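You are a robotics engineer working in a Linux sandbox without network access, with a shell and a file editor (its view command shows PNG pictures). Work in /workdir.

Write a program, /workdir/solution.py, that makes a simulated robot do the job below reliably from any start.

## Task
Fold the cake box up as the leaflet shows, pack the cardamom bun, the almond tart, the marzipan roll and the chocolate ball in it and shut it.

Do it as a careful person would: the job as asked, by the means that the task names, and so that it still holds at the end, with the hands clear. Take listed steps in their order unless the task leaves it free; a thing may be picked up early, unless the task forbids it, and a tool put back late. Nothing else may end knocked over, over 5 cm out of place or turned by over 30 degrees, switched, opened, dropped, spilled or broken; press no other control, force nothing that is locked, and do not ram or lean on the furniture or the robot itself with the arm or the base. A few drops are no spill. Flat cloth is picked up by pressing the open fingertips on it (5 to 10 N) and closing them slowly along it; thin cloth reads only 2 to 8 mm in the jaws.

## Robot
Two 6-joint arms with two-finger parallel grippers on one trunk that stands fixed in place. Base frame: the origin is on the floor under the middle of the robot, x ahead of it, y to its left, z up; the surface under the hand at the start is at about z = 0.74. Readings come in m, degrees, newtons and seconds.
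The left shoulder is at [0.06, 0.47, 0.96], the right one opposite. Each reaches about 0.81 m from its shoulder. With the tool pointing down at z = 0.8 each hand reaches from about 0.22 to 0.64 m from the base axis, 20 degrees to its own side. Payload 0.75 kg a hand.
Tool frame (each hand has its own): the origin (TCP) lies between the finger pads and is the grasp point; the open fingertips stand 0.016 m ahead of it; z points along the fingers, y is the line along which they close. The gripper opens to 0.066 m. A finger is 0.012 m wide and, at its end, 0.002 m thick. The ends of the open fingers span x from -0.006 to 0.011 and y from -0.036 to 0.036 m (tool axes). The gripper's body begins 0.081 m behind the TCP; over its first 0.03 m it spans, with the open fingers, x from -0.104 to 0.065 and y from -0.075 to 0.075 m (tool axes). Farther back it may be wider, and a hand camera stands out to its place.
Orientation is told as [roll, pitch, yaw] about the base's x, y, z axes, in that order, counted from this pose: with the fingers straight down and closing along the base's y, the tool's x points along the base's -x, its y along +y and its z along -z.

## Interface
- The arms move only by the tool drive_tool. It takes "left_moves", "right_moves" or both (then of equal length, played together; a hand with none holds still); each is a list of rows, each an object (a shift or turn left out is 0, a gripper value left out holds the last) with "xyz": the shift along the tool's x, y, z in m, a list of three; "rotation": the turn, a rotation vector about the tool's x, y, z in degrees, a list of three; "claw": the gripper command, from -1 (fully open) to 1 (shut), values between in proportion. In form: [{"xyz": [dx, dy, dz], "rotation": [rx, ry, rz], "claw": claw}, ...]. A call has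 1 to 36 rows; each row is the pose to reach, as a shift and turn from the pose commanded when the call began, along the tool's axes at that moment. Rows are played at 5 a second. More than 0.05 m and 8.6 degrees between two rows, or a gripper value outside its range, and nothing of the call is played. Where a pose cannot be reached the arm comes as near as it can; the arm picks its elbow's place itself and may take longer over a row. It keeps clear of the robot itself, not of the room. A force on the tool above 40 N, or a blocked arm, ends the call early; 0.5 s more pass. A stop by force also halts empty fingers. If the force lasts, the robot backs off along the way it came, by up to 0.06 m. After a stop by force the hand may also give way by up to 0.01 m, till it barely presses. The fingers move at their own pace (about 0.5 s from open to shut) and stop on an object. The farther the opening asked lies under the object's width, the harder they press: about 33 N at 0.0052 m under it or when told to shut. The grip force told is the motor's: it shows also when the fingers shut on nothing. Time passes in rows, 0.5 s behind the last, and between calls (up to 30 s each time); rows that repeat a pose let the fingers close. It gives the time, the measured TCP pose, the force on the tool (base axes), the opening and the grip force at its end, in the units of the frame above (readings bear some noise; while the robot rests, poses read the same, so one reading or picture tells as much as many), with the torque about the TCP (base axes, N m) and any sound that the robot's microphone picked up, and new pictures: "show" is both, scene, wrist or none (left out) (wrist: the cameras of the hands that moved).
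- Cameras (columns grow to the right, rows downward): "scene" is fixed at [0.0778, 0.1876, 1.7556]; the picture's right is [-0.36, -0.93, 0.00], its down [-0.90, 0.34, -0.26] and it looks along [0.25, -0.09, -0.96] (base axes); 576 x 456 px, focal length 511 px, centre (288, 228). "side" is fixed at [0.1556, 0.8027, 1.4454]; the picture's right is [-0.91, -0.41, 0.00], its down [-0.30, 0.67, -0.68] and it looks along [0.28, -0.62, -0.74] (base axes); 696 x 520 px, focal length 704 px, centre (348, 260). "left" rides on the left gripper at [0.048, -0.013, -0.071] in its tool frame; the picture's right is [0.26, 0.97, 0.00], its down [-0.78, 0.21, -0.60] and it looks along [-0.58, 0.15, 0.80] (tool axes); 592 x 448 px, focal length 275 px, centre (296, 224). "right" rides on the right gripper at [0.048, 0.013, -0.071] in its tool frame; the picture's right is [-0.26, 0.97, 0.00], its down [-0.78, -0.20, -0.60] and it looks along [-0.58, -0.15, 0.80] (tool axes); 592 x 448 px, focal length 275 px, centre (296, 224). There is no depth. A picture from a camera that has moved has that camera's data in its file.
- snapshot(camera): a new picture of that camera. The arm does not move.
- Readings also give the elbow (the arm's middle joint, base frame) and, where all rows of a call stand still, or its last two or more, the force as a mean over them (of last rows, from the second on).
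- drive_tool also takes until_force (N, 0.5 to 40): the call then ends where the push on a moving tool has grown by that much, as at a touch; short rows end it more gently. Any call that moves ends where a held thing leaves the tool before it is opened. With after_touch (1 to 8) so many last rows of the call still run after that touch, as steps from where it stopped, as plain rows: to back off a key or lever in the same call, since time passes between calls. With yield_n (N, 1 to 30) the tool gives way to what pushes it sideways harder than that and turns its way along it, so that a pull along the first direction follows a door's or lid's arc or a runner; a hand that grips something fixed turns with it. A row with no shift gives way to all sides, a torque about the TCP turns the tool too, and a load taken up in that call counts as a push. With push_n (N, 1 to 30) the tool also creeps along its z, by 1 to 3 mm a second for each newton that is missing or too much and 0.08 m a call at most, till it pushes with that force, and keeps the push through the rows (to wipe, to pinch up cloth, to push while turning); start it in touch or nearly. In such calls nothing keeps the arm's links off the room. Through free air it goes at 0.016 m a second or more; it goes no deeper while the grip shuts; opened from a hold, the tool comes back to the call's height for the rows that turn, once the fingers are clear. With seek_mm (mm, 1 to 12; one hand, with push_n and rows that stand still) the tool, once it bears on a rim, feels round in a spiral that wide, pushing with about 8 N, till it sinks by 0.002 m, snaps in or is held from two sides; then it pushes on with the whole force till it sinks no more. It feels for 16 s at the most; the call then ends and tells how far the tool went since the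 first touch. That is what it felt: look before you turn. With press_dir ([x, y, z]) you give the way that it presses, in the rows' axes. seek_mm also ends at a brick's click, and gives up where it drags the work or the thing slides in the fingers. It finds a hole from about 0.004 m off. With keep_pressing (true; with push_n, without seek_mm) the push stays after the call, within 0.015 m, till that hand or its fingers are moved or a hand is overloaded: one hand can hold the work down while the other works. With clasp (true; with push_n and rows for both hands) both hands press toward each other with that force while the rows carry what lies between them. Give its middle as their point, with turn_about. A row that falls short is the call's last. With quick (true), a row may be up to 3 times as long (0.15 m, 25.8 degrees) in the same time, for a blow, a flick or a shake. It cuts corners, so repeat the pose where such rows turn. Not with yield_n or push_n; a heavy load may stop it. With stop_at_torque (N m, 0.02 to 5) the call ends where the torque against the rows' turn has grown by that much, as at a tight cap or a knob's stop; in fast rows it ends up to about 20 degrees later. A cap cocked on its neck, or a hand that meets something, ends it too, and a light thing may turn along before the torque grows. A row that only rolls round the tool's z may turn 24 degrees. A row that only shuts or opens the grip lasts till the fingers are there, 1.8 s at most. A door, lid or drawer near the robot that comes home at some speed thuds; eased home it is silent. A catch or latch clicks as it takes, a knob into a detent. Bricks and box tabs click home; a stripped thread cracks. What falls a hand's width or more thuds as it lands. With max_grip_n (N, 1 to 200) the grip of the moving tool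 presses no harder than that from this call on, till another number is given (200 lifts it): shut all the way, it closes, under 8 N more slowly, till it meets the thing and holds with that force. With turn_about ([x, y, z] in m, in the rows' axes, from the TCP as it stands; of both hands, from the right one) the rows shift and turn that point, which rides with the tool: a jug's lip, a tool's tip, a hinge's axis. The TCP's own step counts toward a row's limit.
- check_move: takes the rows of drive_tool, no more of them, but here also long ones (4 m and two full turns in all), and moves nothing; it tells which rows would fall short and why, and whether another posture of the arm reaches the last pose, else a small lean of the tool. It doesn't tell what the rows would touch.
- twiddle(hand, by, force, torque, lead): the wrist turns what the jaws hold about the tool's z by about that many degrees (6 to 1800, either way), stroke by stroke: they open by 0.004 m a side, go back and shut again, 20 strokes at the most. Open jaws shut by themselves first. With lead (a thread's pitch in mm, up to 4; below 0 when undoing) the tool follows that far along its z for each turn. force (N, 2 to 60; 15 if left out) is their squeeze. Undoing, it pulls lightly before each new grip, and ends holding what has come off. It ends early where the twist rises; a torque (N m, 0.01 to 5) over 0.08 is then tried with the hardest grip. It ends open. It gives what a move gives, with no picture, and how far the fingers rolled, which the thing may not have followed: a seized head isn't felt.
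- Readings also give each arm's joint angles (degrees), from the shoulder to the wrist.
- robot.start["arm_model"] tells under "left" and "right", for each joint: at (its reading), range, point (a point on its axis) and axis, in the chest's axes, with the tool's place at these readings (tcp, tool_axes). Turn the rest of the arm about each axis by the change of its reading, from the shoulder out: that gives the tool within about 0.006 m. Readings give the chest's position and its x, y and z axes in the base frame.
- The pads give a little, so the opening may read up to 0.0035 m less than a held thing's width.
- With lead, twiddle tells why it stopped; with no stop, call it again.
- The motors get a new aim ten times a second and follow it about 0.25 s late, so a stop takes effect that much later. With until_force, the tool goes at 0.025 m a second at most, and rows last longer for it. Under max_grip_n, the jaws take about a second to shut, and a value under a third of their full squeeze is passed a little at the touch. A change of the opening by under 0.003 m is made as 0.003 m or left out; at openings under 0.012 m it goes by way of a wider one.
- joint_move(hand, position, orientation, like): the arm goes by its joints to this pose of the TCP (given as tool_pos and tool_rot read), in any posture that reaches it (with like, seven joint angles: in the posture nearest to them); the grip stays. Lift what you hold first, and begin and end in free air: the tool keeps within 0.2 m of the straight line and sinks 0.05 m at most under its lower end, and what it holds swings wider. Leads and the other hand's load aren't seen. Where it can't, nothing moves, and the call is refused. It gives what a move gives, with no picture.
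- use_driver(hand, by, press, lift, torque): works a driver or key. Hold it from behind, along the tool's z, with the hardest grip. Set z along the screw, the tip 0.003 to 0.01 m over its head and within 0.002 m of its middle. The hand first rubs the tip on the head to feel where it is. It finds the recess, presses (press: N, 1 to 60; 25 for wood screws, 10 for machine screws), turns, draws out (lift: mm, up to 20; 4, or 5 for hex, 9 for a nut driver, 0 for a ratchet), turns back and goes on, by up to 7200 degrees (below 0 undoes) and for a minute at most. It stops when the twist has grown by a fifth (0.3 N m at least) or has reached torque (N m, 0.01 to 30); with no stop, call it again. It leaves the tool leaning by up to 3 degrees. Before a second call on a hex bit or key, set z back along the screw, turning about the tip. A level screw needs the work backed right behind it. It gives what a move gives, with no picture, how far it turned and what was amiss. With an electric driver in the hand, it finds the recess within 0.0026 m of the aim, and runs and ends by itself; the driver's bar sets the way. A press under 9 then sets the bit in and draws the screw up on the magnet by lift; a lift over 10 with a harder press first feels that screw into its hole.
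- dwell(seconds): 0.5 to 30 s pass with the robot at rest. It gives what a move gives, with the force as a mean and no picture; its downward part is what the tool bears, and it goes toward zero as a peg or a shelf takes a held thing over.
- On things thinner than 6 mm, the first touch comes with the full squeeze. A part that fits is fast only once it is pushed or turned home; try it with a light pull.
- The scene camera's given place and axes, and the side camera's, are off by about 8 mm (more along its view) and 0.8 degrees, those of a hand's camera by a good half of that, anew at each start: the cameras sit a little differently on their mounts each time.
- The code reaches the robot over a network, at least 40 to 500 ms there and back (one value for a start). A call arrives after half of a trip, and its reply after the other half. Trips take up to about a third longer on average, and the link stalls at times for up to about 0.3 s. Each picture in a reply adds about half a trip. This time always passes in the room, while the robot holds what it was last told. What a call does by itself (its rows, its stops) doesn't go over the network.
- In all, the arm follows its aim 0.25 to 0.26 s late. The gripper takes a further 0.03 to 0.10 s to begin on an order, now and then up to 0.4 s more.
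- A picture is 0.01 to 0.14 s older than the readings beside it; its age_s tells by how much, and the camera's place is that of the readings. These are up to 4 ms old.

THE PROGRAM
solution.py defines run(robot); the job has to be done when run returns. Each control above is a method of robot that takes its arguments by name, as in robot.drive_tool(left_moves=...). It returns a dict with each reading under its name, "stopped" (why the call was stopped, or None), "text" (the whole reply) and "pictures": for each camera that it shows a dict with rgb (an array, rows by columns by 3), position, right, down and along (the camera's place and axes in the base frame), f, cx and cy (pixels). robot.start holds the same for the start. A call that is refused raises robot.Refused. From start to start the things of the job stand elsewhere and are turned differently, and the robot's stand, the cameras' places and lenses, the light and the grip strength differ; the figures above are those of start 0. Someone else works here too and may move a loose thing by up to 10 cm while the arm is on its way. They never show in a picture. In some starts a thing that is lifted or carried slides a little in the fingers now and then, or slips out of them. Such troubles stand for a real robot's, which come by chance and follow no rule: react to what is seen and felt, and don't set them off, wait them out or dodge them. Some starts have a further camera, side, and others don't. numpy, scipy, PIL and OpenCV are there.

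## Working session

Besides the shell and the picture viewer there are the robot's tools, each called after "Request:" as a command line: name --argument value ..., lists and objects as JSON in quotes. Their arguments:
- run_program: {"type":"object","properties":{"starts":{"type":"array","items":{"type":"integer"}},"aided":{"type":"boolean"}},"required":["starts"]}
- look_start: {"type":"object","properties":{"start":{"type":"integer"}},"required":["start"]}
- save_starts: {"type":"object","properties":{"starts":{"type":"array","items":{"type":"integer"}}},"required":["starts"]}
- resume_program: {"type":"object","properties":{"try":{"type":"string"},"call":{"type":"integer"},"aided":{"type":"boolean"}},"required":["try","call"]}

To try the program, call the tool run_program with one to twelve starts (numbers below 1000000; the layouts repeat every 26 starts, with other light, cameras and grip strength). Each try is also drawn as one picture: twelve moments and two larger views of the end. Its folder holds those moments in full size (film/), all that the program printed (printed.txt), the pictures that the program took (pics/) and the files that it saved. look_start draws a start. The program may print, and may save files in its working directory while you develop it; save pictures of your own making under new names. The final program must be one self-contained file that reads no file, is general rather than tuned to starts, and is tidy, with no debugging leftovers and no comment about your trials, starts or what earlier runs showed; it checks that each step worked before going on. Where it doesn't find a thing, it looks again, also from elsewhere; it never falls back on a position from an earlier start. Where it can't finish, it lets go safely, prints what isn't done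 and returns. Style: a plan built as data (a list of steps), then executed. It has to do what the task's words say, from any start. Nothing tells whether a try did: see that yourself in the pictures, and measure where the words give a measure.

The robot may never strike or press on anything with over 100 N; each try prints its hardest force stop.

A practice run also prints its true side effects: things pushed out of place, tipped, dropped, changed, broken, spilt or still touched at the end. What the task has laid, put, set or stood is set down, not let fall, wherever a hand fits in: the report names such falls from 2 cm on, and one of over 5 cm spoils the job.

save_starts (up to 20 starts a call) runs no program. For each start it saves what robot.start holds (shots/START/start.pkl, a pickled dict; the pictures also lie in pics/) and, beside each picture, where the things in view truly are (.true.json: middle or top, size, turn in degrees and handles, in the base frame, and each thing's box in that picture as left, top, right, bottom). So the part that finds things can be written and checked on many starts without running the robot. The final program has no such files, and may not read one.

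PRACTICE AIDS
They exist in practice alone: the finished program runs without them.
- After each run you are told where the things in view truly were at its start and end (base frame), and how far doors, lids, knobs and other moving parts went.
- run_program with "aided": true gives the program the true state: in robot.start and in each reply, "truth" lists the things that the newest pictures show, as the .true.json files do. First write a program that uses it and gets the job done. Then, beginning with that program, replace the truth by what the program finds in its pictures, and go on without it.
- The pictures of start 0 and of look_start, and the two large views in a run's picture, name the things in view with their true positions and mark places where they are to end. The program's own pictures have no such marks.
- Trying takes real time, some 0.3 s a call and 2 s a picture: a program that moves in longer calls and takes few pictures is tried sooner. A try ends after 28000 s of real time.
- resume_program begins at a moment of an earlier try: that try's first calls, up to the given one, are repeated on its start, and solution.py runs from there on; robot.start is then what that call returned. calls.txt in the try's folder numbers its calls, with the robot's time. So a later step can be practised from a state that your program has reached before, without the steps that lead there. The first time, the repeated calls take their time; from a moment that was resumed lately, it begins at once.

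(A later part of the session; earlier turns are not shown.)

```bash
cd /workdir; cat fin/e_job.py fin/f_fold.py
```

```text
# ------------------------------------------------------------------------ looking and getting about

PARKING = {'left': Aim(np.array([0.30, 0.42, 0.98]), DOWNWARD, JAWS),
           'right': Aim(np.array([0.30, -0.35, 0.98]), DOWNWARD, JAWS)}


class Job:
    """The robot, with what it knows of the box and of the room on the table."""

    def __init__(self, robot):
        self.rig = Rig(robot)
        self.arms, self.box, self.room = self.rig.arms, np.zeros(3 + len(CREASES)), None
        self.packed, self.locked, self.tray = {}, False, None

    def angle(self, name):
        return self.box[SLOT[name]]

    def vector(self, x, y, z=0):
        return turn([0, 0, self.box[2]]) @ [x, y, z]

    def at(self, x, y, z):
        return np.r_[self.box[:2] / 1000, TABLE] + self.vector(x, y, z) / 1000

    def local(self, place):
        return 1000 * (place - self.at(0, 0, 0)) @ turn([0, 0, self.box[2]])

    def aim(self, place, toward, lean, spin, claw=None):
        """An Aim told in the box's frame."""
        return Aim(self.at(*place), leaning(toward + self.box[2], lean, spin + self.box[2]), claw)

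    def move(self, hand, aims, **how):
        return self.rig.move({hand: aims}, **how)

    def travel(self, hand, aim):
        """Bring a hand to an aim through free air, over whatever part of the box is in the way."""
        start, outline = self.arms[hand].aim, edge_places(panel_poses(self.box[None]))[0]
        line = np.linspace(start.place[:2], aim.place[:2], 12)
        near = np.linalg.norm(outline[:, None, :2] - line, axis=2).min(1) < 0.07
        height = outline[near, 2].max(initial=TABLE + 0.045) + 0.022
        first, last = (raised(end, max(0, height - end.place[2])) for end in (start, aim))
        way = [first] * int(height > start.place[2]) + self.rig.arc(hand, first, last) + [aim]
        if not self.move(hand, way, speed=40, swing=7.5, hold=1, free=True, grip=200):
            raise Failed(f'the {hand} hand met something on its way')

    def park(self, *hands):
        for hand in hands:
            if np.linalg.norm(self.arms[hand].aim.place - PARKING[hand].place) > 0.01:
                self.travel(hand, PARKING[hand])

    def lift(self, hand, height=0.08):
        """Take the force off a hand and raise it."""
        aim = self.arms[hand].aim
        self.move(hand, [raised(aim, 0), raised(aim, height)], hold=1)

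    def let_go(self):
        """Free both hands from whatever they hold or bear on."""
        for hand, arm in self.arms.items():
            aim = raised(arm.aim, 0)._replace(claw=min(JAWS, arm.width + 14))
            if aim.place[2] < TABLE + 0.075 or arm.squeeze > 2:
                back = aim._replace(place=aim.place - 0.025 * aim.axes[:, 2])
                for way in ([aim, aim, back, raised(back, 0.07)], [aim, aim, raised(aim, 0.08)]):
                    with suppress(Unreachable):
                        self.move(hand, way, speed=15, hold=1, grip=200)
                        break

    def find(self):
        """Find the box anywhere on the table: with the scene camera, or else from a hand held high."""
        self.park('left', 'right')
        state = find_box(self.rig.picture('scene'), self.box)
        for y in (0.2, 0.05, 0.3):
            if state is None:
                self.travel('left', Aim(np.array([0.32, y, 1.02]), leaning(180, 10, 90), JAWS))
                state = find_box(self.rig.picture('left'), self.box)
        if state is None:
            raise Failed('the box is nowhere to be seen')
        self.box = state

    def fit(self, pictures, free=()):
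        """Fit the box to pictures, allowing for more change where a little doesn't do; True if it fits."""
        bent = [{name: (self.angle(name) - 24, self.angle(name) + 24)} for name in CREASES
                if abs(self.angle(name)) > 5 and not any(name in group for group in free)]
        fits = []
        for groups, shift, spin in ((free, 10, 5), (free, 30, 14), ([*free, *bent], 10, 5)):
            fits.append(fit_box(pictures, self.box, groups, shift, spin))
            if fits[-1].match > 0.72:
                break
        best = max(fits, key=lambda fit: fit.match)
        if best.match > 0.5:
            self.box = best.state
        return best.match > 0.5

    def look(self, view, free=(), earlier=()):
        """Measure the box from a view of the left hand. free: the creases that may have moved."""
        for _ in range(3):
            with suppress(Unreachable):
                self.travel('left', view())
            if self.fit([self.rig.picture('left'), *earlier, self.rig.picture('scene')], free):
                return
            if self.arms['right'].drive.aim.force.any():
                self.lift('right')
            self.find()
            earlier = ()
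        raise Failed('the box does not look as it should')

    def survey(self, free=()):
        self.look(lambda: self.aim((0, -20, 130), 0, 0, 0, JAWS), free)

    def glance(self, hand):
        """Check from just above that the box is still where it was, and true up its place."""
        before, picture = self.box.copy(), self.rig.picture(hand)
        fit = fit_box([picture], self.box, shift=5, spin=2.5)
        if fit.match > 0.6:
            self.box[:3] = fit.state[:3]
        elif np.abs(fit_box([self.rig.picture('scene')], self.box).state - before)[:3].max() > 5 or \
                fit_box([self.rig.picture('scene')], self.box).match < 0.5:
            raise Moved('the box has been moved')

    def land(self, hand, target, height=0.07):
        """Set a hand down gently at target(), an Aim on the box."""
        self.travel(hand, raised(target(), height))
        self.glance(hand)
        self.move(hand, [raised(target(), 0.01)], hold=1, free=True)
        self.move(hand, [target()], speed=4)

    def hold_down(self, hand, place, toward, lean, spin, force):
        """Keep the box where it is with the shut fingertips of one hand."""
        def pose(_=None):
            return self.aim(place, toward, lean, spin, 0)
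        self.land(hand, pose, 0.08)
        Bearing(self.rig, hand, force, pose).build(None)


# Each crease's middle, the heading toward its panel's free edge, and how far that is.
HINGES = {'right side': ((91.4, 0), 0, 53.5), 'left side': ((-91.4, 0), 180, 53.5),
          'right wing': ((86.3, 200), 0, 46.1), 'left wing': ((-86.3, 200), 180, 46.1),
          'flap': ((0, 273), 90, 45.3), 'inner wall': ((0, -136.4), -90, 51.6),
          'front wall': ((0, -76.5), -90, 61), 'back wall': ((0, 76.6), 90, 196)}


class Hinge:
    """A crease seen from its end: places and forces are (out, up), out being toward the free edge."""

    def __init__(self, job, name, shift=(0, 0), spin=None, slant=False):
        middle, self.outward, self.length = HINGES[name]
        self.job, self.name, self.middle, self.slant = job, name, np.add(middle, shift), slant
        self.spin = self.outward % 180 if spin is None else spin
        self.outer = 1 if cos(self.outward - self.spin) > 0 else -1

    def aim(self, place, lean, claw=None, force=(0, 0), finger=0):
        """The fingers lean outward; finger is how far outward of their middle the placed point lies."""
        out = polar(self.outward)
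        aim = self.job.aim((*self.middle + out * place[0], place[1]), self.outward, lean, self.spin, claw)
        axes = aim.axes @ turn([0, self.slant * self.outer * max(-7, lean / 4), 0])
        return Aim(aim.place, axes, claw, self.job.vector(*out * force[0], force[1]), self.outer * finger)

    def view(self):
        return self.aim((-85, 120), 22, JAWS)


# Fingertip places and tool directions (toward, lean, spin) from which each hand looks at the flat blank.
CALIBRATION_VIEWS = {
    'left': [((30, 150, 130), 0, 0, 0), ((40, 60, 110), -90, 30, 30), ((40, -60, 100), -60, 20, 90),
             ((0, 60, 110), 180, 25, 90), ((-40, 120, 130), 180, 15, 170), ((20, 200, 130), 90, 15, 140)],
    'right': [((40, -150, 130), 90, 20, 90), ((40, -60, 100), 70, 40, 130), ((0, -70, 110), 110, 35, 180),
              ((0, -100, 90), 90, 35, 60), ((-20, -170, 110), 90, 5, 170), ((-30, -160, 120), 120, 20, 0)]}


def calibrate(job):
    """Find the flat blank and use it as a target to learn where hands and cameras truly are."""
    job.rig.scene_pose = None
    job.find()
    state, before, pictures = job.box.copy(), job.rig.picture('scene'), []
    for hand, views in CALIBRATION_VIEWS.items():
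        job.box[:3] = np.clip(state[:3], (330, 100, -10), (400, 200 if hand == 'left' else 150, 10))
        for view in views:
            with suppress(Unreachable):
                job.travel(hand, job.aim(*view, JAWS))
                pictures.append(job.rig.picture(hand))
        job.park(hand)
    calibrations, job.box, count = fit_arms(pictures, state)
    scene, pivot = job.rig.picture('scene'), job.at(0, 0, 0)
    first, last = (locate_camera(picture, job.box, pivot, (0.015, 0.014)) for picture in (before, scene))
    corners = np.array([job.at(90, -130, 0), job.at(90, 130, 0)])
    drift = np.abs(scene.project(corners, *first[:2]) - scene.project(corners, *last[:2])).max()
    if count < 4 or min(first[-1], last[-1]) < 0.35 and max(first[-1], last[-1]) > 0.5 or drift > 2.5:
        raise Failed('the pictures of the blank do not agree')
    for hand, calibration in calibrations.items():
        job.arms[hand].calibrate(calibration)
    job.rig.scene_pose = scene.place, scene.axes = last[:2]
    job.room = free_room([scene, *pictures], job.box)


# ---------------------------------------------------------------------------------- moving the box

# Where the box has to lie for some work: the best pose, the bounds within which it may shun other
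# things, how far from there it may be, and places on the table (box frame) that the hand needs.
Spot = namedtuple('Spot', 'home low high leeway needs', defaults=(20, ()))


def clear_pose(job, spot):
    """The pose within a spot's bounds that keeps the box best clear of the leaflet and the tray."""
    outline = job.local(edge_places(panel_poses(job.box[None]))[0, ::3])
    points = np.vstack([outline[outline[:, 2] < 60, :2], np.reshape(spot.needs, (-1, 2))])
    steps = [np.linspace(low, high, 9) for low, high in zip(spot.low, spot.high)]
    poses = np.vstack([spot.home, np.stack(np.meshgrid(*steps), -1).reshape(-1, 3)])
    c, s = cos(poses[:, 2:]), sin(poses[:, 2:])
    places = poses[:, None, :2] + np.dstack([c * points[:, 0] - s * points[:, 1], s * points[:, 0] + c * points[:, 1]])
    cramped = np.maximum(15 - np.nan_to_num(sample(job.room, cells(places / 1000)), nan=99).min(1), 0)
    return poses[np.argmin(6 * cramped + np.abs(poses - spot.home) @ [1, 1, 3])]


def drag(job, goal):
    """Slide the flat blank to a pose with a fingertip of each hand on it."""
    start = job.box.copy()

    def pin(place, lean, share):
        job.box[:3] = start[:3] + (goal - start[:3]) * share
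        aim = job.aim((*place, 3), 90 - job.box[2], lean, 90, 0)
        job.box[:3] = start[:3]
        return aim

    def choose(hand, places, leans):
        for place, lean in product(places, leans):
            ends = [pin(place, lean, share) for share in (0, 1)]
            if min(end.place[0] for end in ends) > 0.275 and job.arms[hand].reaches(*ends, raised(ends[1], 0.08)):
                return place, lean
        raise Failed(f'the {hand} hand cannot get at the blank')

    pins = {'left': choose('left', [(0, 200), (70, 200), (70, 105), (70, 50), (120, 100), (120, 30)], [0]),
            'right': choose('right', [(0, -160), (70, -160)], [8, 15, 22, 29, 36])}
    for hand, (place, lean) in pins.items():
        job.hold_down(hand, (*place, 3), 90 - job.box[2], lean, 90, 13)
    start = job.box.copy()
    ways = {}
    for hand, (place, lean) in pins.items():
        down, path = job.arms[hand].aim.force, [pin(place, lean, share) for share in np.linspace(0, 1, 17)]
        pull = 2.5 * unit(path[-1].place - path[0].place)
        ways[hand] = [aim._replace(force=down + pull) for aim in path + path[-1:]] + [path[-1]._replace(force=down)]
    job.rig.move(ways, speed=30, hold=1)
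    job.box[:3] = goal
    job.lift('left')
    job.lift('right')
    job.park('right')


def carry(job, goal, side='right'):
    """Take a standing side between the fingers, which sets it upright, and move the box by it."""
    hinge = Hinge(job, f'{side} side', spin=0)

    def astride():
        return hinge.aim((45 / np.tan(np.radians(job.angle(hinge.name))), 22), 0, 40)

    job.travel('left', raised(astride(), 0.06))
    job.glance('left')
    job.move('left', [astride()], speed=15, hold=1, free=True)
    job.move('left', [astride()._replace(claw=0)], hold=4, grip=20)
    job.box[:3] = goal
    job.move('left', [hinge.aim((0, 23), 0)], speed=15, swing=4, hold=1)
    opened = hinge.aim((0, 23), 0, 40)
    job.move('left', [opened, opened, raised(opened, 0.06)], speed=15, hold=1, grip=200)
    job.look(hinge.view, [{hinge.name: (job.angle(hinge.name) - 6, job.angle(hinge.name) + 18)}])


def place(job, spot):
    """Bring the box to a spot, unless it is there."""
    goal = clear_pose(job, spot)
    for _ in range(3):
        off = job.box[:3] - goal
        within = np.all(np.abs(job.box[:2] - np.clip(job.box[:2], spot.low[:2], spot.high[:2])) < 9)
        if within and np.hypot(*off[:2]) < spot.leeway and abs(off[2]) < 6:
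            return
        if job.angle('right side') > 48:
            carry(job, goal)
        else:
            drag(job, goal)
            job.survey()


# ------------------------------------------------------------------------------ breaking the creases

def seat(job, hinge, force, setback, lean=0, width=JAWS):
    """Press the left hand's inner fingertip on the card behind a crease. Rows are (lean, width, claw)."""
    def pose(row):
        lean, width, claw = row
        return hinge.aim((-setback, 3 + 2 * sin(lean)), lean, claw, finger=-width / 2)

    job.land('left', lambda: pose((lean, width, width)))
    bearing = Bearing(job.rig, 'left', force, pose)
    bearing.build((lean, width, None))
    return bearing


def unseat(job, hinge, bearing, lean, also=()):
    """Open, stand the hand up, lift it and see what angle the crease has kept."""
    widths = ramp(bearing.arm.width, JAWS, max(2, int(lean / 7) + 1))
    bearing.asked *= 0.55
    rows = [(lean, widths[0], widths[0]), *zip(ramp(lean, 0, len(widths)), widths, widths)]
    bearing.go(rows, chunk=30, grip=200)
    job.lift('left')
    span = (max(-3, job.angle(hinge.name) - 15), min(108, job.angle(hinge.name) + 48))
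    job.look(hinge.view, [{hinge.name: span}, *also], [job.rig.picture('left')])


def pinch_up(job, hinge, squeeze, top):
    """First lift of a flat panel: one tip on the table behind its edge, one on the card; squeeze and lean."""
    arm, span, lean = job.arms['left'], hinge.length + 4, -1.3
    width = min(JAWS, span + 5)
    bearing = seat(job, hinge, 24, 4, lean, width)
    unloaded = arm.torque @ arm.tips()[1][:, 0]
    for _ in range(12):
        axes = arm.tips()[1]
        drop = -axes[2, 1] * hinge.outer * width
        if drop > 2.9 or drop > 1.9 and abs(arm.torque @ axes[:, 0] - unloaded) > 0.35:
            break
        lean -= np.clip(0.6 * (2.2 - drop), 0.25, 0.7)
        bearing.go([(lean, width, None)], hold=1, gain=0.3)
    bearing.go([(lean, w, span - 10) for w in np.linspace(width, span, 3)], hold=6, grip=squeeze)
    for goal in ramp(lean, top, 6):
        if arm.width < span - 8 or arm.width < span - 6 and arm.squeeze < 2:
            break
        bearing.go([(a, arm.width, None) for a in ramp(lean, goal, 6 if lean < 10 else 3)], chunk=9)
        lean = goal
    unseat(job, hinge, bearing, max(lean, 1))


def lever_up(job, hinge, most=None):
    """Bend a panel that is off the table further: catch its edge on the outer finger and lean, to most at most."""
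    arm, length, rest, top = job.arms['left'], hinge.length, job.angle(hinge.name), 45
    setback = min(22, 61 - length * cos(rest), 0.6 * rest)
    bearing = seat(job, hinge, 20, setback)
    least = 0 if most is None else setback * cos(top) + length * cos(most - top) - 3
    bearing.go([(0, w, least) for w in ramp(JAWS, setback + length * cos(rest), 3)], hold=6, grip=6)
    edge = np.sqrt(length ** 2 - min(length, abs(arm.width - setback + 1)) ** 2)

    def width(lean):
        return setback * cos(lean) + np.sqrt(max(4, length ** 2 - (edge + setback * sin(lean)) ** 2))

    for start, end in zip(np.linspace(0, top, 7), ramp(0, top, 6)):
        excess = arm.width - width(start)
        bearing.go([(lean, max(3, width(lean) + excess), None) for lean in ramp(start, end, 3)])
    bearing.go([(top, arm.width, None)], hold=5)
    unseat(job, hinge, bearing, top)


def fold_over(job, hinge, angle):
    """Fold a standing panel far over toward the inner finger, so that it springs back to upright."""
    setback, top = min(42, 60 - hinge.length * cos(job.angle(hinge.name))), 42
    bearing = seat(job, hinge, 18, setback)
    width = (setback - 1) * sin(angle) / sin(angle - top)
    bearing.go([(lean, JAWS, None) for lean in ramp(0, top, 10)], chunk=2)
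    bearing.go([(top, w, w) for w in ramp(JAWS, width, 12)], hold=3, grip=20)
    job.rig.dwell(6)
    bearing.asked *= 0.8
    bearing.go([(top, w, w) for w in ramp(width, JAWS, 6)], chunk=30, grip=200)
    ears = [{hinge.name.replace('side', f'{end} ear'): (-45, 10)} for end in ('front', 'back')]
    unseat(job, hinge, bearing, top, ears if 'side' in hinge.name else ())


def bend(job, name, goal, spot, most=None):
    """Work a crease until it stays at goal by itself."""
    hinge, folds = Hinge(job, name), 0
    for stroke in range(12):
        if job.angle(name) >= goal or folds == 3:
            return
        place(job, spot)
        if job.angle(name) < 7:
            pinch_up(job, hinge, (9, 8, 11)[stroke % 3], 44 if name == 'inner wall' else 34)
        elif job.angle(name) < 58:
            lever_up(job, hinge, most)
        else:
            fold_over(job, hinge, max(140, goal + 67) + 3 * folds)
            folds += 1


def swing_ear(job, side, end):
    """One fingertip stands on the floor while the other swings an ear far round toward it."""
    sx, sy, name = (1 if side == 'right' else -1), (1 if end == 'back' else -1), f'{side} {end} ear'
    start, bulge = max(0, job.angle(name)), max(0, 50 * cos(job.angle(f'{side} side')))

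    def along(angle):
        return np.array([-sx * sin(angle), sy * cos(angle)])

    pin, angles = 44 * along(160), np.linspace(start, 155, 15)
    reaches = [np.interp(a, (start, 160), (28, 44)) * along(a) + (3 + max(0, bulge * cos(a)) / 2) * along(a - 90) - pin
               for a in angles]
    reaches.insert(0, JAWS * along(start - 80))
    spins = np.unwrap([heading(reach) for reach in reaches], period=360)
    rows = list(zip(spins, np.minimum(np.linalg.norm(reaches, axis=1), JAWS), [start, *angles]))

    def pose(row, flip):
        spin, width, angle = row
        slant, jaws = np.array([sx * np.interp(angle, (35, 90), (-7, 3)), 0]), polar(spin)
        slant += (7 - slant @ jaws) * jaws
        aim = job.aim((*pin + (sx * 91.4, sy * 73.3), 3), heading(slant), np.hypot(*slant), spin + 180 * flip, width)
        return aim._replace(offset=(flip - 0.5) * width)

    def wrist_turn(flip):
        with suppress(Unreachable):
            return np.abs(np.unwrap([job.arms['left'].joints(pose(row, flip))[5] for row in rows])).max()
        return np.inf

    flip = min((0, 1), key=wrist_turn)
    job.land('left', lambda: pose(rows[0], flip), 0.082)
    bearing = Bearing(job.rig, 'left', 22, lambda row: pose(row, flip))
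    bearing.build(rows[0])
    bearing.go(rows[1:], hold=15, speed=25)
    spin, width, _ = rows[1 + np.argmin(np.abs(angles - 83))]
    bearing.asked *= 0.7
    bearing.go(list(zip(ramp(spins[-1], spin, 6), ramp(rows[-1][1], min(JAWS, width + 12), 6), [99] * 6)), 9, speed=20)
    job.lift('left', 0.085)
    free = {f'{side} side': (66, 99), name: (-20, 100)}
    job.look(Hinge(job, f'{side} side', (0, sy * 73.3 + 30)).view, [free], [job.rig.picture('left')])


def turn_in_ear(job, side, end, goal, spot):
    for _ in range(3):
        if job.angle(f'{side} {end} ear') < goal:
            place(job, spot)
            swing_ear(job, side, end)


# ------------------------------------------------------------------------------- the front wall

FRONT = [{'front wall': (-2, 100), 'inner wall': (0, 186)}]


def hold_floor(job):
    job.hold_down('left', (-20, 45, 3), -90, 27, 90, 20)


def wedge_front(job, spot):
    """The right hand gets under the raised inner wall and lifts the front wall, while the left holds the floor."""
    place(job, spot)
    hold_floor(job)
    hinge, edge = Hinge(job, 'front wall', slant=True), 60 + 54 * cos(job.angle('inner wall'))

    def tip(place, force=(0, 0)):
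        return hinge.aim(place, -42, JAWS, force, JAWS / 2)

    def behind(angle, push=1):
        return tip(48 * polar(angle) + 2 * polar(angle - 90) + (0, 1.5), push * min(5, angle / 8) * polar(angle + 90))

    job.travel('right', tip((edge + 8, 70)))
    job.move('right', [tip((edge + 8, 14))], speed=20, hold=1, free=True)
    for aims in ([tip((edge + 6, 4)), tip((edge - 12, 4))], [tip((88, 22), (-1, 2))], [tip((66, 4), (-2, 0))],
                 [tip((57, 8), (-2, 2)), tip((49, 18), (-2, 3)), behind(30)], [behind(45), behind(60)],
                 [behind(72), behind(81)]):
        job.move('right', aims, speed=10, hold=2)
    job.rig.dwell(1.5)
    job.move('right', [behind(66, 0), behind(48, 0), tip((50, 34)), tip((95, 85))], speed=20, hold=1)
    job.lift('left', 0.09)
    job.survey([*FRONT, *({f'{side} side': (60, 99)} for side in ('left', 'right'))])


def roll_front(job, spot):
    """Push the front wall upright and the inner wall over it and down, and squeeze the two together."""
    if job.angle('left side') < 86:
        place(job, EARS_RIGHT._replace(low=(345, 100, -3), leeway=150))
        carry(job, job.box[:3].copy(), 'left')
    carry(job, clear_pose(job, spot))
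    place(job, spot)
    hold_floor(job)
    hinge = Hinge(job, 'front wall', (-50, 0), 270, slant=True)

    def tip(place, lean, width, force=(0, 0), claw=None):
        return hinge.aim(place, -lean, width if claw is None else claw, force, -width / 2)

    def pushing(wall, bend, lean, width=None, force=4, gap=0):
        """The inner fingertip is on the inner wall; with no width given, the outer one is behind the front wall."""
        reach, slope = np.interp(bend, (90, 120, 155), (28, 36, 46)), wall + bend
        top = 53.2 * polar(wall)
        spot = top + 6.7 * polar(wall + min(90, 0.65 * (bend - 20))) + reach * polar(slope)
        gap += 3.5 + (52 - reach) * np.tan(np.radians(np.clip(113 - lean - slope, 0, 40)))
        spot += gap * polar(slope - 90)
        if width is None:
            jaws, out = polar(-lean), polar(wall - 90)
            width = max((top + 2 * out - spot) @ jaws, (2 - spot @ out) / (jaws @ out))
        return tip(spot + (0, 1.5), lean, width, force * polar(min(slope + 90, wall + 185)))

    wall, bend, clicks = job.angle('front wall'), job.angle('inner wall'), job.rig.clicks
    start = pushing(wall, bend, 30, 0, 0, 20)
    job.travel('right', raised(start, 0.06))
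    job.move('right', [start], speed=20, hold=1, free=True)
    stages = [([pushing(wall + 5, bend + 3, 30, 0, 1), pushing(max(70, wall), bend + 12, 30, 0, 3),
                pushing(85, max(55, bend + 20), 30, 0)], None),
              ([pushing(87, max(70, bend + 22), 27, 30), pushing(88, 90, 22)], None),
              ([pushing(89, 105, 17), pushing(89, 120, 12)], 14),
              ([pushing(89, 135, 7, force=6), pushing(89, 150, 3, force=8)], None),
              ([tip((-27, 10), 0, 31, (0, -3))], None), ([tip((-22, 10), 0, 24, (0, -1), 0)], 15),
              ([tip((-16, 10), 0, 18, claw=0)], 22), ([tip((-9, 10), 0, 10, claw=0)], 200)]
    for aims, grip in stages:
        job.move('right', aims, speed=8, hold=4, grip=grip)
    squeezed = job.arms['right'].width < 20
    aim = raised(job.arms['right'].aim, 0)
    job.move('right', [aim._replace(claw=w) for w in (14, 22, 22, 22, 40)] + [raised(aim, 0.1)], hold=1, grip=200)
    job.lift('left', 0.09)
    job.locked = job.rig.clicks >= clicks + 2
    job.box[[SLOT['front wall'], SLOT['inner wall']]] = (90, 180) if squeezed else (55, 85)
    job.survey([*FRONT, *({f'{side} front ear': (60, 102)} for side in ('left', 'right'))])


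def lock_front(job, spot):
    """Press on top of the rolled wall until both its tabs click into the floor."""
    clicks = job.rig.clicks
    place(job, spot)
    job.park('left')
    for x, force in ((0, 20), (-45, 23), (45, 23), (0, 26)):
        def pose(_=None):
            return job.aim((x, -73.2, 57), 90, 25, 180, 0)
        job.land('right', pose, 0.05)
        bearing = Bearing(job.rig, 'right', force, pose)
        bearing.asked = 8
        bearing.build(None)
        job.lift('right', 0.05)
        if job.rig.clicks >= clicks + 2:
            job.locked = True
            break
    job.move('right', [job.aim((0, -170, 130), 90, 25, 150)], hold=1)
    job.survey([{'front wall': (40, 100), 'inner wall': (60, 186)}])
```

```bash
cd /workdir; cat fin/g_pack.py; cat dev/dry.py; cat fin/t_data.py; cat lgs.sh
```

```text
# ------------------------------------------------------------------------------------- the lid

def on_lid(wall, lid, along, inside=0):
    """The place on the lid so far along it and off its inner face, as seen from the back wall's hinge."""
    return 53.4 * polar(wall) + along * polar(wall + lid) + inside * polar(wall + lid + 90) + (0, 1.5)


def lid_angles(job):
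    return [job.angle(name) for name in ('back wall', 'lid', 'flap')]


def look_at_lid(job, wall, lid):
    free = [{'back wall': wall, 'lid': lid}, {'flap': (30, 96)}]
    job.look(lambda: job.aim((-40, 150, 230), 0, 0, 90, JAWS), free)


def hoist_lid(job):
    """Pull the lid up by its flap, taut, so that the back wall's crease gives and the lid's stays straight."""
    hinge, (wall, lid, flap) = Hinge(job, 'back wall'), lid_angles(job)

    def holding(wall, lid, flap, claw=0, pull=0, above=0):
        place = on_lid(wall, lid, 143) + (20 + above) * polar(wall + lid + flap)
        return hinge.aim(place, wall + lid + flap - 90, claw, pull * polar(wall + lid + 15))

    job.travel('left', holding(wall, lid, flap, 34, above=70))
    job.move('left', [holding(wall, lid, flap, 34)], speed=15, hold=1, free=True)
    job.move('left', [holding(wall, lid, flap)], hold=5)
    job.move('left', [holding(max(a, wall), 8, np.interp(a, (0, 50), (flap, 45)), pull=min(4, a / 4))
                      for a in (6, 12, 20, 30)], speed=15, hold=2)
    job.move('left', [holding(a, 8, f, pull=4) for a, f in ((42, 45), (52, 43), (62, 40))], speed=15, hold=5)
    job.move('left', [holding(45, 7, 45, pull=2), holding(24, 3, flap), holding(24, 3, flap, 36),
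                      holding(24, 3, flap, 36), holding(24, 3, flap, 36, above=50)], speed=15, hold=1)
    job.box[SLOT['back wall']] = 22
    look_at_lid(job, (0, 40), (-3, 24))


def push_lid_up(job):
    """Push the back wall upright from behind the lid's far end, and let it spring back."""
    hinge, (wall, lid, _) = Hinge(job, 'back wall'), lid_angles(job)
    edge = on_lid(wall, lid, 143)

    def behind(wall, lid, force=0):
        return hinge.aim(on_lid(wall, lid, 127, -4), -50, 0, force * polar(wall + lid + 70))

    job.travel('left', hinge.aim(edge + (45, 30), -50, 0))
    job.move('left', [hinge.aim(edge + (16, -26), -50)], hold=1, free=True)
    job.move('left', [behind(a, lid + 4, 1.5) for a in np.linspace(wall - 3, 65, 5)], speed=20, hold=1)
    job.move('left', [behind(a, 12, 2) for a in (75, 85, 94)], speed=15, hold=15)
    job.move('left', [behind(a, 6) for a in (80, 65, 50, 38)] + [hinge.aim(on_lid(38, 6, 127, -4) + (40, 0), -50)],
             hold=1)
    job.box[SLOT['back wall']] = 42
    look_at_lid(job, (15, 60), (-3, 24))


def raise_lid(job, spot):
    """Break the back wall's crease while the box is empty and the right hand can hold its floor."""
    place(job, spot)
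    job.park('left')
    job.hold_down('right', (-35, 20, 3), 90, 22, 90, 18)
    if sum(lid_angles(job)[:2]) < 16:
        hoist_lid(job)
    if sum(lid_angles(job)[:2]) >= 16 and job.arms['right'].aim.force.any():
        push_lid_up(job)
    job.lift('right', 0.1)


def shut_lid(job, spot):
    """The left hand stands the back wall up and tips the lid over; the right keeps the box in place and
    pushes the flap in behind the front wall."""
    place(job, spot)
    hinge, left, right = Hinge(job, 'back wall'), job.arms['left'], job.arms['right']
    job.travel('right', job.aim((0, -112, 90), 90, 45, 180, JAWS))
    job.glance('right')
    stop = job.aim((0, -82, 40), 90, 45, 180)
    job.move('right', [job.aim((0, -92, 40), 90, 45, 180)], hold=1, free=True)
    job.move('right', [stop], speed=5, hold=1)

    def under_lid(wall, lid, along, force=0, gap=0):
        push = force * polar(wall + lid + 90) + (0, -1.5 * (force > 1))
        return hinge.aim(on_lid(wall, lid, along, -3.5 - gap), -68, JAWS, push, -JAWS / 2)

    def on_wall(lean, force, down=2):
        return hinge.aim((2.2, 45.5), -lean, JAWS, (-force, -down), JAWS / 2)

    def front(place, push=0, down=0):
        return hinge.aim(place, 0, None, (push, -down))._replace(axes=stop.axes)

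    def both(left_aims, right_aims, **how):
        job.rig.move({'left': left_aims, 'right': right_aims}, hold=2, **how)

    wall, lid, flap = lid_angles(job)
    start = under_lid(wall, lid, 75, gap=10)
    job.travel('left', start._replace(place=start.place + job.vector(0, 0.085, 0.01)))
    job.move('left', [start], speed=20, hold=1, free=True)
    job.move('left', [under_lid(wall + 3, lid, 75, 1), under_lid(68, lid + 4, 70, 1.5)], speed=10, hold=2)
    both([under_lid(80, lid + 7, 64, 2), under_lid(90, lid + 10, 58, 2.5)], [front((-158.6, 40), 1)], speed=10)
    both([on_wall(64, 4.5, 1.5)], [front((-158.6, 40), 3.5)], speed=6)
    for lean in (46, 33):
        job.move('left', [on_wall(lean, 4.5)], swing=2.5, hold=2)
    both([on_wall(31, 1)], [front((-158.6, 40))])

    job.box[[SLOT['back wall'], SLOT['lid']]] = 90, 67
    job.fit([job.rig.picture('scene'), job.rig.picture('left')], [{'back wall': (84, 96), 'lid': (48, 81)}])
    wall, lid, _ = lid_angles(job)
    edge, hanging, push = on_lid(wall, lid, 143), wall + lid + flap, 2

    def on_flap(angle, push=0, gap=0):
        return front(edge + 29 * polar(angle) + (5 + gap) * polar(angle - 90), push)

    job.move('right', [front((-190, 45)), on_flap(hanging, gap=18)], speed=15, hold=1, free=True)
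    job.move('right', [on_flap(hanging), on_flap((hanging + 250) / 2, 1), on_flap(250, 2)], speed=8, hold=2)
    inside = (-142.6, edge[1] + 29 * sin(262) + 5 * sin(172))
    for _ in range(4):
        short = inside[0] - job.local(right.tips()[0])[1] + job.local(left.finger(hinge.outer))[1] - 3
        if short > 1.5:
            push += min(2, 0.15 * short)
            both([on_wall(31, push)], [front(inside, push)], speed=6)
    both([on_wall(20, push)], [front((inside[0], 61), push, 2)], speed=6, swing=3)
    both([on_wall(20, 1, 3)], [front((-165, 66)), front((-169, 110))], speed=12)
    job.move('left', [on_wall(9, 1, 4)], swing=3, hold=2)
    job.move('right', [front((-120, 110)), front((-120, 80))], speed=15, hold=1, free=True)
    job.move('right', [front((-120, 55), down=8)], speed=6, hold=5)
    away = raised(left.aim, 0)
    job.move('left', [away._replace(place=away.place + job.vector(0, y, z)) for y, z in ((0.008, 0.004), (0.08, 0.12))],
             speed=20, hold=1)
    job.rig.dwell(15)
    job.move('right', [front((-120, 58)), front((-130, 100)), front((-200, 170))], speed=8, hold=1)
    job.rig.dwell(5)
    job.box[[SLOT['back wall'], SLOT['lid'], SLOT['flap']]] = 90, 90, 90
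    look_at_lid(job, (36, 96), (30, 96))


# ------------------------------------------------------------------------------------ the cakes

FOOT = TABLE + 0.004


def overlook(job, place, height):
    """A picture from the right hand's camera, held straight over a place."""
    for lean, spin in product((20, 28, 36), (150, 180, 120)):
        axes = leaning(spin - 90, lean, spin + 180)
        aim = Aim(place + height * UP + axes @ (TIP - mount('right', np.zeros(6))[0]), axes, JAWS)
        if job.arms['right'].reaches(aim):
            job.travel('right', aim)
            return job.rig.picture('right')
    raise Unreachable('the right hand cannot look there')


def locate_cake(job, cake):
    """Look for a cake over the tray, then wherever the scene camera suggests, then all round."""
    if job.tray is None:
        job.park('right')
        scene = job.rig.picture('scene')
        seen = [find_cake(scene, each, np.array([0.42, -0.22, FOOT]), 220) for each in CAKES.values()]
        job.tray = np.median([sighting.place for sighting in seen], 0)
    places = [job.tray, job.at(0, -110, 4), job.at(0, -20, 4), job.tray + [0.09, 0, 0], job.tray - [0.09, 0, 0],
              job.tray - [0, 0.12, 0]]
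    for place in places:
        with suppress(Unreachable):
            seen = find_cake(overlook(job, place, 0.27), cake, place, 170)
            if seen.match > 0.38:
                return seen
    raise Failed('it is nowhere to be seen')


def in_box(job, place):
    x, y, _ = job.local(place)
    return abs(x) < 78 and abs(y) < 60


def grasp(cake, foot, lean, spin):
    """The Aim at which the pads lie on both sides of a cake's widest part."""
    ahead = (cake.girth - 8) * np.tan(np.radians(lean))
    return Aim(foot + np.r_[ahead * polar(spin - 90), 8] / 1000, leaning(spin - 90, lean, spin))


def pack(job, name, spot):
    """Take a cake gently from the tray and set it down in its slot."""
    cake, arm = CAKES[name], job.arms['right']
    place(job, spot)
    job.park('left')
    seen = locate_cake(job, cake)
    if in_box(job, seen.place):
        job.packed[name] = seen.place
        return

    def put(lean):
        return grasp(cake, job.at(*cake.slot[:2], 3.5), lean, cake.slot[2] + job.box[2])

    lean = next((lean for lean in range(20, 36, 3) if arm.reaches(put(lean), raised(put(lean), 0.075))), 36)
    length, width = 2 * half_sizes(cake)
    goal = arm.joints(put(lean))
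    spins = seen.yaw + np.array([90, 270]) if length > width else np.arange(0, 360, 15)
    spins = [spin for spin in spins if arm.reaches(grasp(cake, seen.place, lean, spin))]
    if not spins:
        raise Failed('it lies out of reach')
    spin = min(spins, key=lambda s: np.abs(arm.joints(grasp(cake, seen.place, lean, s), goal) - goal)[3:].sum())
    take = grasp(cake, seen.place, lean, spin)._replace(claw=min(JAWS, width + 20))
    job.travel('right', raised(take, 0.045))
    close_up = find_cake(job.rig.picture('right'), cake, seen.place, 24)
    if close_up.match < 0.3 or np.linalg.norm(close_up.place - seen.place) > 0.009:
        raise Failed('it has been moved')
    take = grasp(cake, (seen.place + close_up.place) / 2, lean, spin)
    job.move('right', [raised(take, 0.022)], speed=12, hold=1, free=True)
    job.move('right', [take], speed=7, hold=1, free=True)
    job.move('right', [take._replace(claw=0)], hold=9, grip=3)

    def holds():
        return 0.6 * width < arm.width < 1.25 * width and arm.squeeze > 0.8

    def set_down(aim):
        job.move('right', [raised(aim, 0.015)], speed=12, hold=1, free=True)
        job.move('right', [aim], speed=5, hold=1)
        job.move('right', [aim._replace(claw=min(JAWS, arm.width + 9))], hold=3)
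        back = aim._replace(place=aim.place - 0.02 * aim.axes[:, 2])
        job.move('right', [back, raised(back, 0.085)], speed=15, hold=1, grip=200)

    try:
        if not holds():
            raise Failed('the fingers did not get it')
        job.move('right', [raised(take, 0.07)], speed=15)
        job.move('right', job.rig.arc('right', arm.aim, raised(put(lean), 0.073)), speed=22, hold=1, free=True)
        if not holds():
            raise Failed('it slipped from the fingers')
        job.glance('right')
    except Failed:
        if holds():
            job.move('right', job.rig.arc('right', arm.aim, raised(take, arm.aim.place[2] - take.place[2])), speed=22)
            set_down(take)
        raise
    set_down(put(lean))
    seen = find_cake(job.rig.picture('right'), cake, job.at(*cake.slot[:2], 3), 45)
    if seen.match > 0.25 and in_box(job, seen.place):
        job.packed[name] = seen.place


# ------------------------------------------------------------------------------------- the plan

SIDE_RIGHT = Spot((360, 190, 0), (310, 160, -3), (365, 230, 3), 28, [(150, 0)])
LID_EDGES = Spot((360, 150, 6), (325, 145, 6), (370, 200, 12), 22)
SIDE_LEFT = Spot((418, 210, 0), (410, 195, -6), (425, 240, 0), 13)
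EARS_LEFT = Spot((390, 220, 0), (368, 190, -3), (400, 240, 3), 20)
EARS_RIGHT = Spot((360, 220, 0), (320, 190, -3), (370, 235, 3), 20, [(155, -60), (155, 60)])
WEDGING = Spot((360, 215, 0), (345, 130, -3), (370, 228, 3), 25, [(0, -200)])
PACKING = Spot((335, 110, -5), (320, 100, -5), (345, 125, -5), 12)

# act(job, *details) is tried until done(job) holds. If it never does, the job goes on only if enough(job) holds.
Step = namedtuple('Step', 'what act details done enough tries', defaults=(None, 4))


def stays(name, least):
    return lambda job: job.angle(name) >= least


def crease(name, goal, least, spot, most=None):
    return Step(f'fold the {name} up', bend, (name, goal, spot, most), stays(name, goal), stays(name, least), 3)


def ear(side, end, goal, spot):
    name = f'{side} {end} ear'
    return Step(f'turn the {name} in', turn_in_ear, (side, end, goal, spot), stays(name, goal), stays(name, 55), 2)


def rolled(job):
    return job.angle('front wall') > 80 and job.angle('inner wall') > 155


def packing(name):
    return Step(f'pack the {name}', pack, (name, PACKING), lambda job: name in job.packed, tries=7)


PLAN = [
    Step('find the blank', calibrate, (), lambda job: job.room is not None),
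    crease('right side', 58, 50, SIDE_RIGHT),
    crease('right wing', 82, 74, LID_EDGES),
    crease('flap', 42, 30, LID_EDGES, most=98),
    crease('left side', 58, 50, SIDE_LEFT),
    crease('left wing', 82, 74, SIDE_LEFT),
    crease('inner wall', 7, 6, SIDE_LEFT),
    crease('left side', 86, 78, EARS_LEFT),
    ear('left', 'back', 66, EARS_LEFT),
    ear('left', 'front', 76, EARS_LEFT),
    crease('right side', 86, 78, EARS_RIGHT),
    ear('right', 'back', 66, EARS_RIGHT),
    ear('right', 'front', 76, EARS_RIGHT),
    Step('lift the front wall', wedge_front, (WEDGING,), stays('front wall', 25)),
    Step('roll the inner wall over', roll_front, (PACKING,), rolled),
    Step('click its tabs home', lock_front, (PACKING,), lambda job: job.locked, rolled, 2),
    Step('raise the back wall and lid', raise_lid, (PACKING,), stays('back wall', 33), stays('back wall', 20)),
    *map(packing, CAKES),
    Step('shut the lid', shut_lid, (PACKING,), lambda job: min(lid_angles(job)[:2]) > 83, tries=3)]


def carry_out(job, step):
    """Try a step until it is done; tells why it isn't, or None."""
    trouble = 'it did not stay'
    for _ in range(step.tries):
        if step.done(job):
            return None
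        try:
            step.act(job, *step.details)
        except Failed as failure:
            trouble = str(failure)
            job.let_go()
            if isinstance(failure, Moved):
                with suppress(Failed):
                    job.find()
                    job.survey()
    return None if step.done(job) or step.enough and step.enough(job) else trouble


def run(robot):
    job = Job(robot)
    for i, step in enumerate(PLAN):
        trouble = carry_out(job, step)
        if trouble:
            print(f'Could not {step.what}: {trouble}.')
            print('Not done:', '; '.join(left.what for left in PLAN[i:]))
            break
    else:
        print('The box is folded, packed and shut.')
    with suppress(Failed):
        job.park('left', 'right')
"dry run of solution.py on a perfect arm: python3 dev/dry.py  (catches reach errors and typos)"
import os,sys,tempfile,numpy as np
src=open('/workdir/solution.py').read(); os.chdir(tempfile.mkdtemp()); G={}; exec(compile(src,'solution.py','exec'),G)
class Fake:
    t=0
    def rd(s,**k):
        b=s.b; r={'time_s':round(s.t,1),'text':'','stopped':None,'pictures':{c:{'rgb':np.zeros((4,4,3),'u1')} for c in ('scene','side','left','right')}}
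        for h,a in b.arm.items():
            p,R=G['fk'](h,a.q); q=np.degrees(a.q*G['SG'][h])
            r.update({h+'_tool_pos':p,h+'_tool_rot':G['Rot'].from_matrix(R@G['R0'].T).as_euler('xyz',degrees=True),h+'_joint angles':[q[0],q[1],0,*q[2:]],h+'_ft_force':[0,0,0],h+'_width':s.w.get(h,.066),h+'_finger_force':0})
        return r
    w={}
    def drive_tool(s,**k):
        for h in ('left','right'):
            for row in k.get(h+'_moves',[]):
                if 'claw' in row: s.w[h]=(1-row['claw'])*.033
        s.t+=.2*len(k.get('left_moves') or k.get('right_moves'))+.9; return s.rd()
    def check_move(s,**k): return {'text':''}
    def snapshot(s,**k): return s.rd()
    def dwell(s,seconds): s.t+=seconds; return s.rd()
F=Fake(); ld=G['load']
def load(r,f):
    F.b=ld(r,f); F.b.frame=lambda:(F.b.c,F.b.B); return F.b
G['load']=load; lg=G['log']
def log(*a):
    t=' '.join(map(str,a))
    if 'reach' in t or 'WARN' in t: print(t[:200])
G['log']=log
st=G['Arm'].step; seen=set()
def step(s,p,R,F_=None,off=0):
    r=st(s,p,R,F_,off); q=np.degrees(s.q); k=(s.h,tuple(np.round(p*30)))
    m=[n for n,c in (('q2',q[1]>67),('q5',abs(q[4])<10),('q4',abs(q[3])>165),('q6',abs(q[5])>168),('q3',q[2]<22)) if c]
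    if m and k not in seen: seen.add(k); print('near limit',m,s.h,np.round(p,3),np.round(q))
    return r
G['Arm'].step=step
def wrap(n):
    o=G[n]
    def g(b,f,*a,**k):
        o(b,f,*a,**k); t=b.truth.setdefault('cake box '+f.name,{'now':0}); t['now']+=24; return True
    G[n]=g
for n in ('first','again'):
    if n in G: wrap(n)
if 'ear' in G:
    oe=G['ear']
    def ge(b,sx,sy,*a,**k):
        oe(b,sx,sy,*a,**k); t=b.truth.setdefault('cake box '+('right' if sx>0 else 'left')+(' back' if sy>0 else ' front')+' ear',{'now':0}); t['now']+=36
    G['ear']=ge
G['run'](F); print('dry ok',round(F.t),'s')
"dataset: for each checkpoint the last wrist picture, the scene picture and the truth"
import sys,glob,os,json,pickle,re
sys.path.insert(0,'/workdir/fin')
exec(open('/workdir/fin/a_geom.py').read()+open('/workdir/fin/b_box.py').read()+open('/workdir/fin/c_arm.py').read()+open('/workdir/fin/d_find.py').read())
from PIL import Image
MO={'left':np.array([48.15,-12.66,-70.75])/1000,'right':np.array([48.15,12.66,-70.75])/1000}
MR={h:Rotation.from_matrix(np.array([[0.256*s,0.9667,0],[-0.7755,0.2054*s,-0.597],[-0.5771,0.1528*s,0.8023]]).T).as_matrix() for h,s in (('left',1),('right',-1))}
def loadpic(f):
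    d=json.load(open(f[:-4]+'.json')); d['rgb']=np.array(Image.open(f).convert('RGB')); return d
_P=Picture
GAIN={}
def Picture(c,d,q=None):
    return _P(c,d,GAIN.get(c,white_balance(d['rgb'])),q)
def gains(run):
    for c in ('scene','left','right'): GAIN[c]=white_balance(loadpic(sorted(glob.glob(f'/workdir/runs/{run}/pics/*_{c}.png'),key=lambda f:int(os.path.basename(f).split('_')[0]))[0])['rgb'])
def tname(n): return 'cake box '+{'flap':'lid flap','right wing':'right lid wing','left wing':'left lid wing'}.get(n,n)
def state_of(ck):
    T=ck['truth']; return np.r_[ck['c'][:2]*1000,turn_of(ck['B'])[2],[sum(T.get(tname(k),{'now':0})['now'] for k in [n]+['wall top']*(n=='inner wall')) for n in CREASES]]
def wrist(h,d,q,x):
    p=Picture(h,d,q); tp,tR=forward(h,q+joint_errors(x,q)); p.place=tp+tR@(MO[h]+x[:3]); p.axes=tR@cv2.Rodrigues(np.array(x[3:6]))[0]@MR[h]; return p
def items(run):
    gains(run); D=f'/workdir/runs/{run}'; calls=[l.split() for l in open(D+'/calls.txt')]; snaps=[int(c[0]) for c in calls if c[-1]=='snapshot']
    pics=sorted(glob.glob(D+'/pics/*.png'),key=lambda f:int(os.path.basename(f).split('_')[0])); J=[json.load(open(f[:-4]+'.json')) for f in pics]
    num=lambda f:int(os.path.basename(f).split('_')[0]); off=max(num(p) for p in pics if p.endswith('scene.png'))-snaps[-1]
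    for f in sorted(glob.glob(D+'/[0-9]*.ck'),key=lambda f:int(os.path.basename(f)[:-3])):
        ck=pickle.load(open(f,'rb')); out=None
        for h in ('left','right'):
            q=ck['arm'][h]['qm']; tp,tR=forward(h,q); o=tp+tR@MO[h]
            c=[i for i,(p,j) in enumerate(zip(pics,J)) if p.endswith(h+'.png') and np.linalg.norm(o-j['position'])<.0025 and np.linalg.norm((tR@MR[h])[:,2]-j['along'])<.012 and i+1<len(pics) and pics[i+1].endswith('scene.png') and abs(num(p)-ck['n']-off)<30]
            if c and out is None: out=(h,min(c,key=lambda i:abs(num(pics[i])+1-ck['n']-off)))
        yield ck,(out and (out[0],pics[out[1]],pics[out[1]+1]))
def draw(p,state,k=1,col=(255,0,0)):
    im=cv2.resize(p.rgb,None,fx=k,fy=k); o=outline_in(p,state[None])
    for (u,v),d in zip(p.project(o.places),o.due): cv2.circle(im,(int((u+.5)*k),int((v+.5)*k)),1,col if d else (0,0,255),-1)
    return im
def scene_pose(start):
    p=Picture('scene',loadpic(f'/workdir/runs/062_start{start}/pics/003_scene.png'))
    b=[t for f in glob.glob(f'/workdir/shots/{start%26}/pics/*.true.json') for t in (lambda d:d if isinstance(d,list) else d['things'])(json.load(open(f))) if t['name']=='cake box'][0]
    S=np.zeros(16); S[:3]=[b['centre'][0]*1000,b['centre'][1]*1000,b['yaw']]
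    o,R,_,m=locate_camera(p,S,np.array([*b['centre'][:2],TABLE]),(.012,.012)); print('scene',m); return o,R
def sheet(ims,cols=3,n=9):
    ims=[cv2.resize(i,(592,448)) for i in ims[:n]]; ims+=[ims[0]*0]*(-len(ims)%cols); Image.fromarray(np.vstack([np.hstack(ims[i:i+cols]) for i in range(0,len(ims),cols)])).save('/workdir/v/a.png')
if __name__=='__main__':
    for r in ('062_start28','062_start45','062_start48','071_start48','070_start45'):
        I=list(items(r)); print(r,len(I),sum(bool(b) for a,b in I))
# ./lgs.sh nruns width [pattern]: the '---' lines of the last nruns runs
for d in $(ls -d /workdir/runs/* | tail -$1); do echo "## $(basename $d)"; grep -E -- "${3:-^---|^STOP|^CAL}" $d/log.txt | sed -E "s/ +/ /g; s/'//g; s/\[ /[/g; s/\. / /g; s/\.\]/]/g; s/STOP stopped in row/STOP/" | cut -c1-$2; done
```

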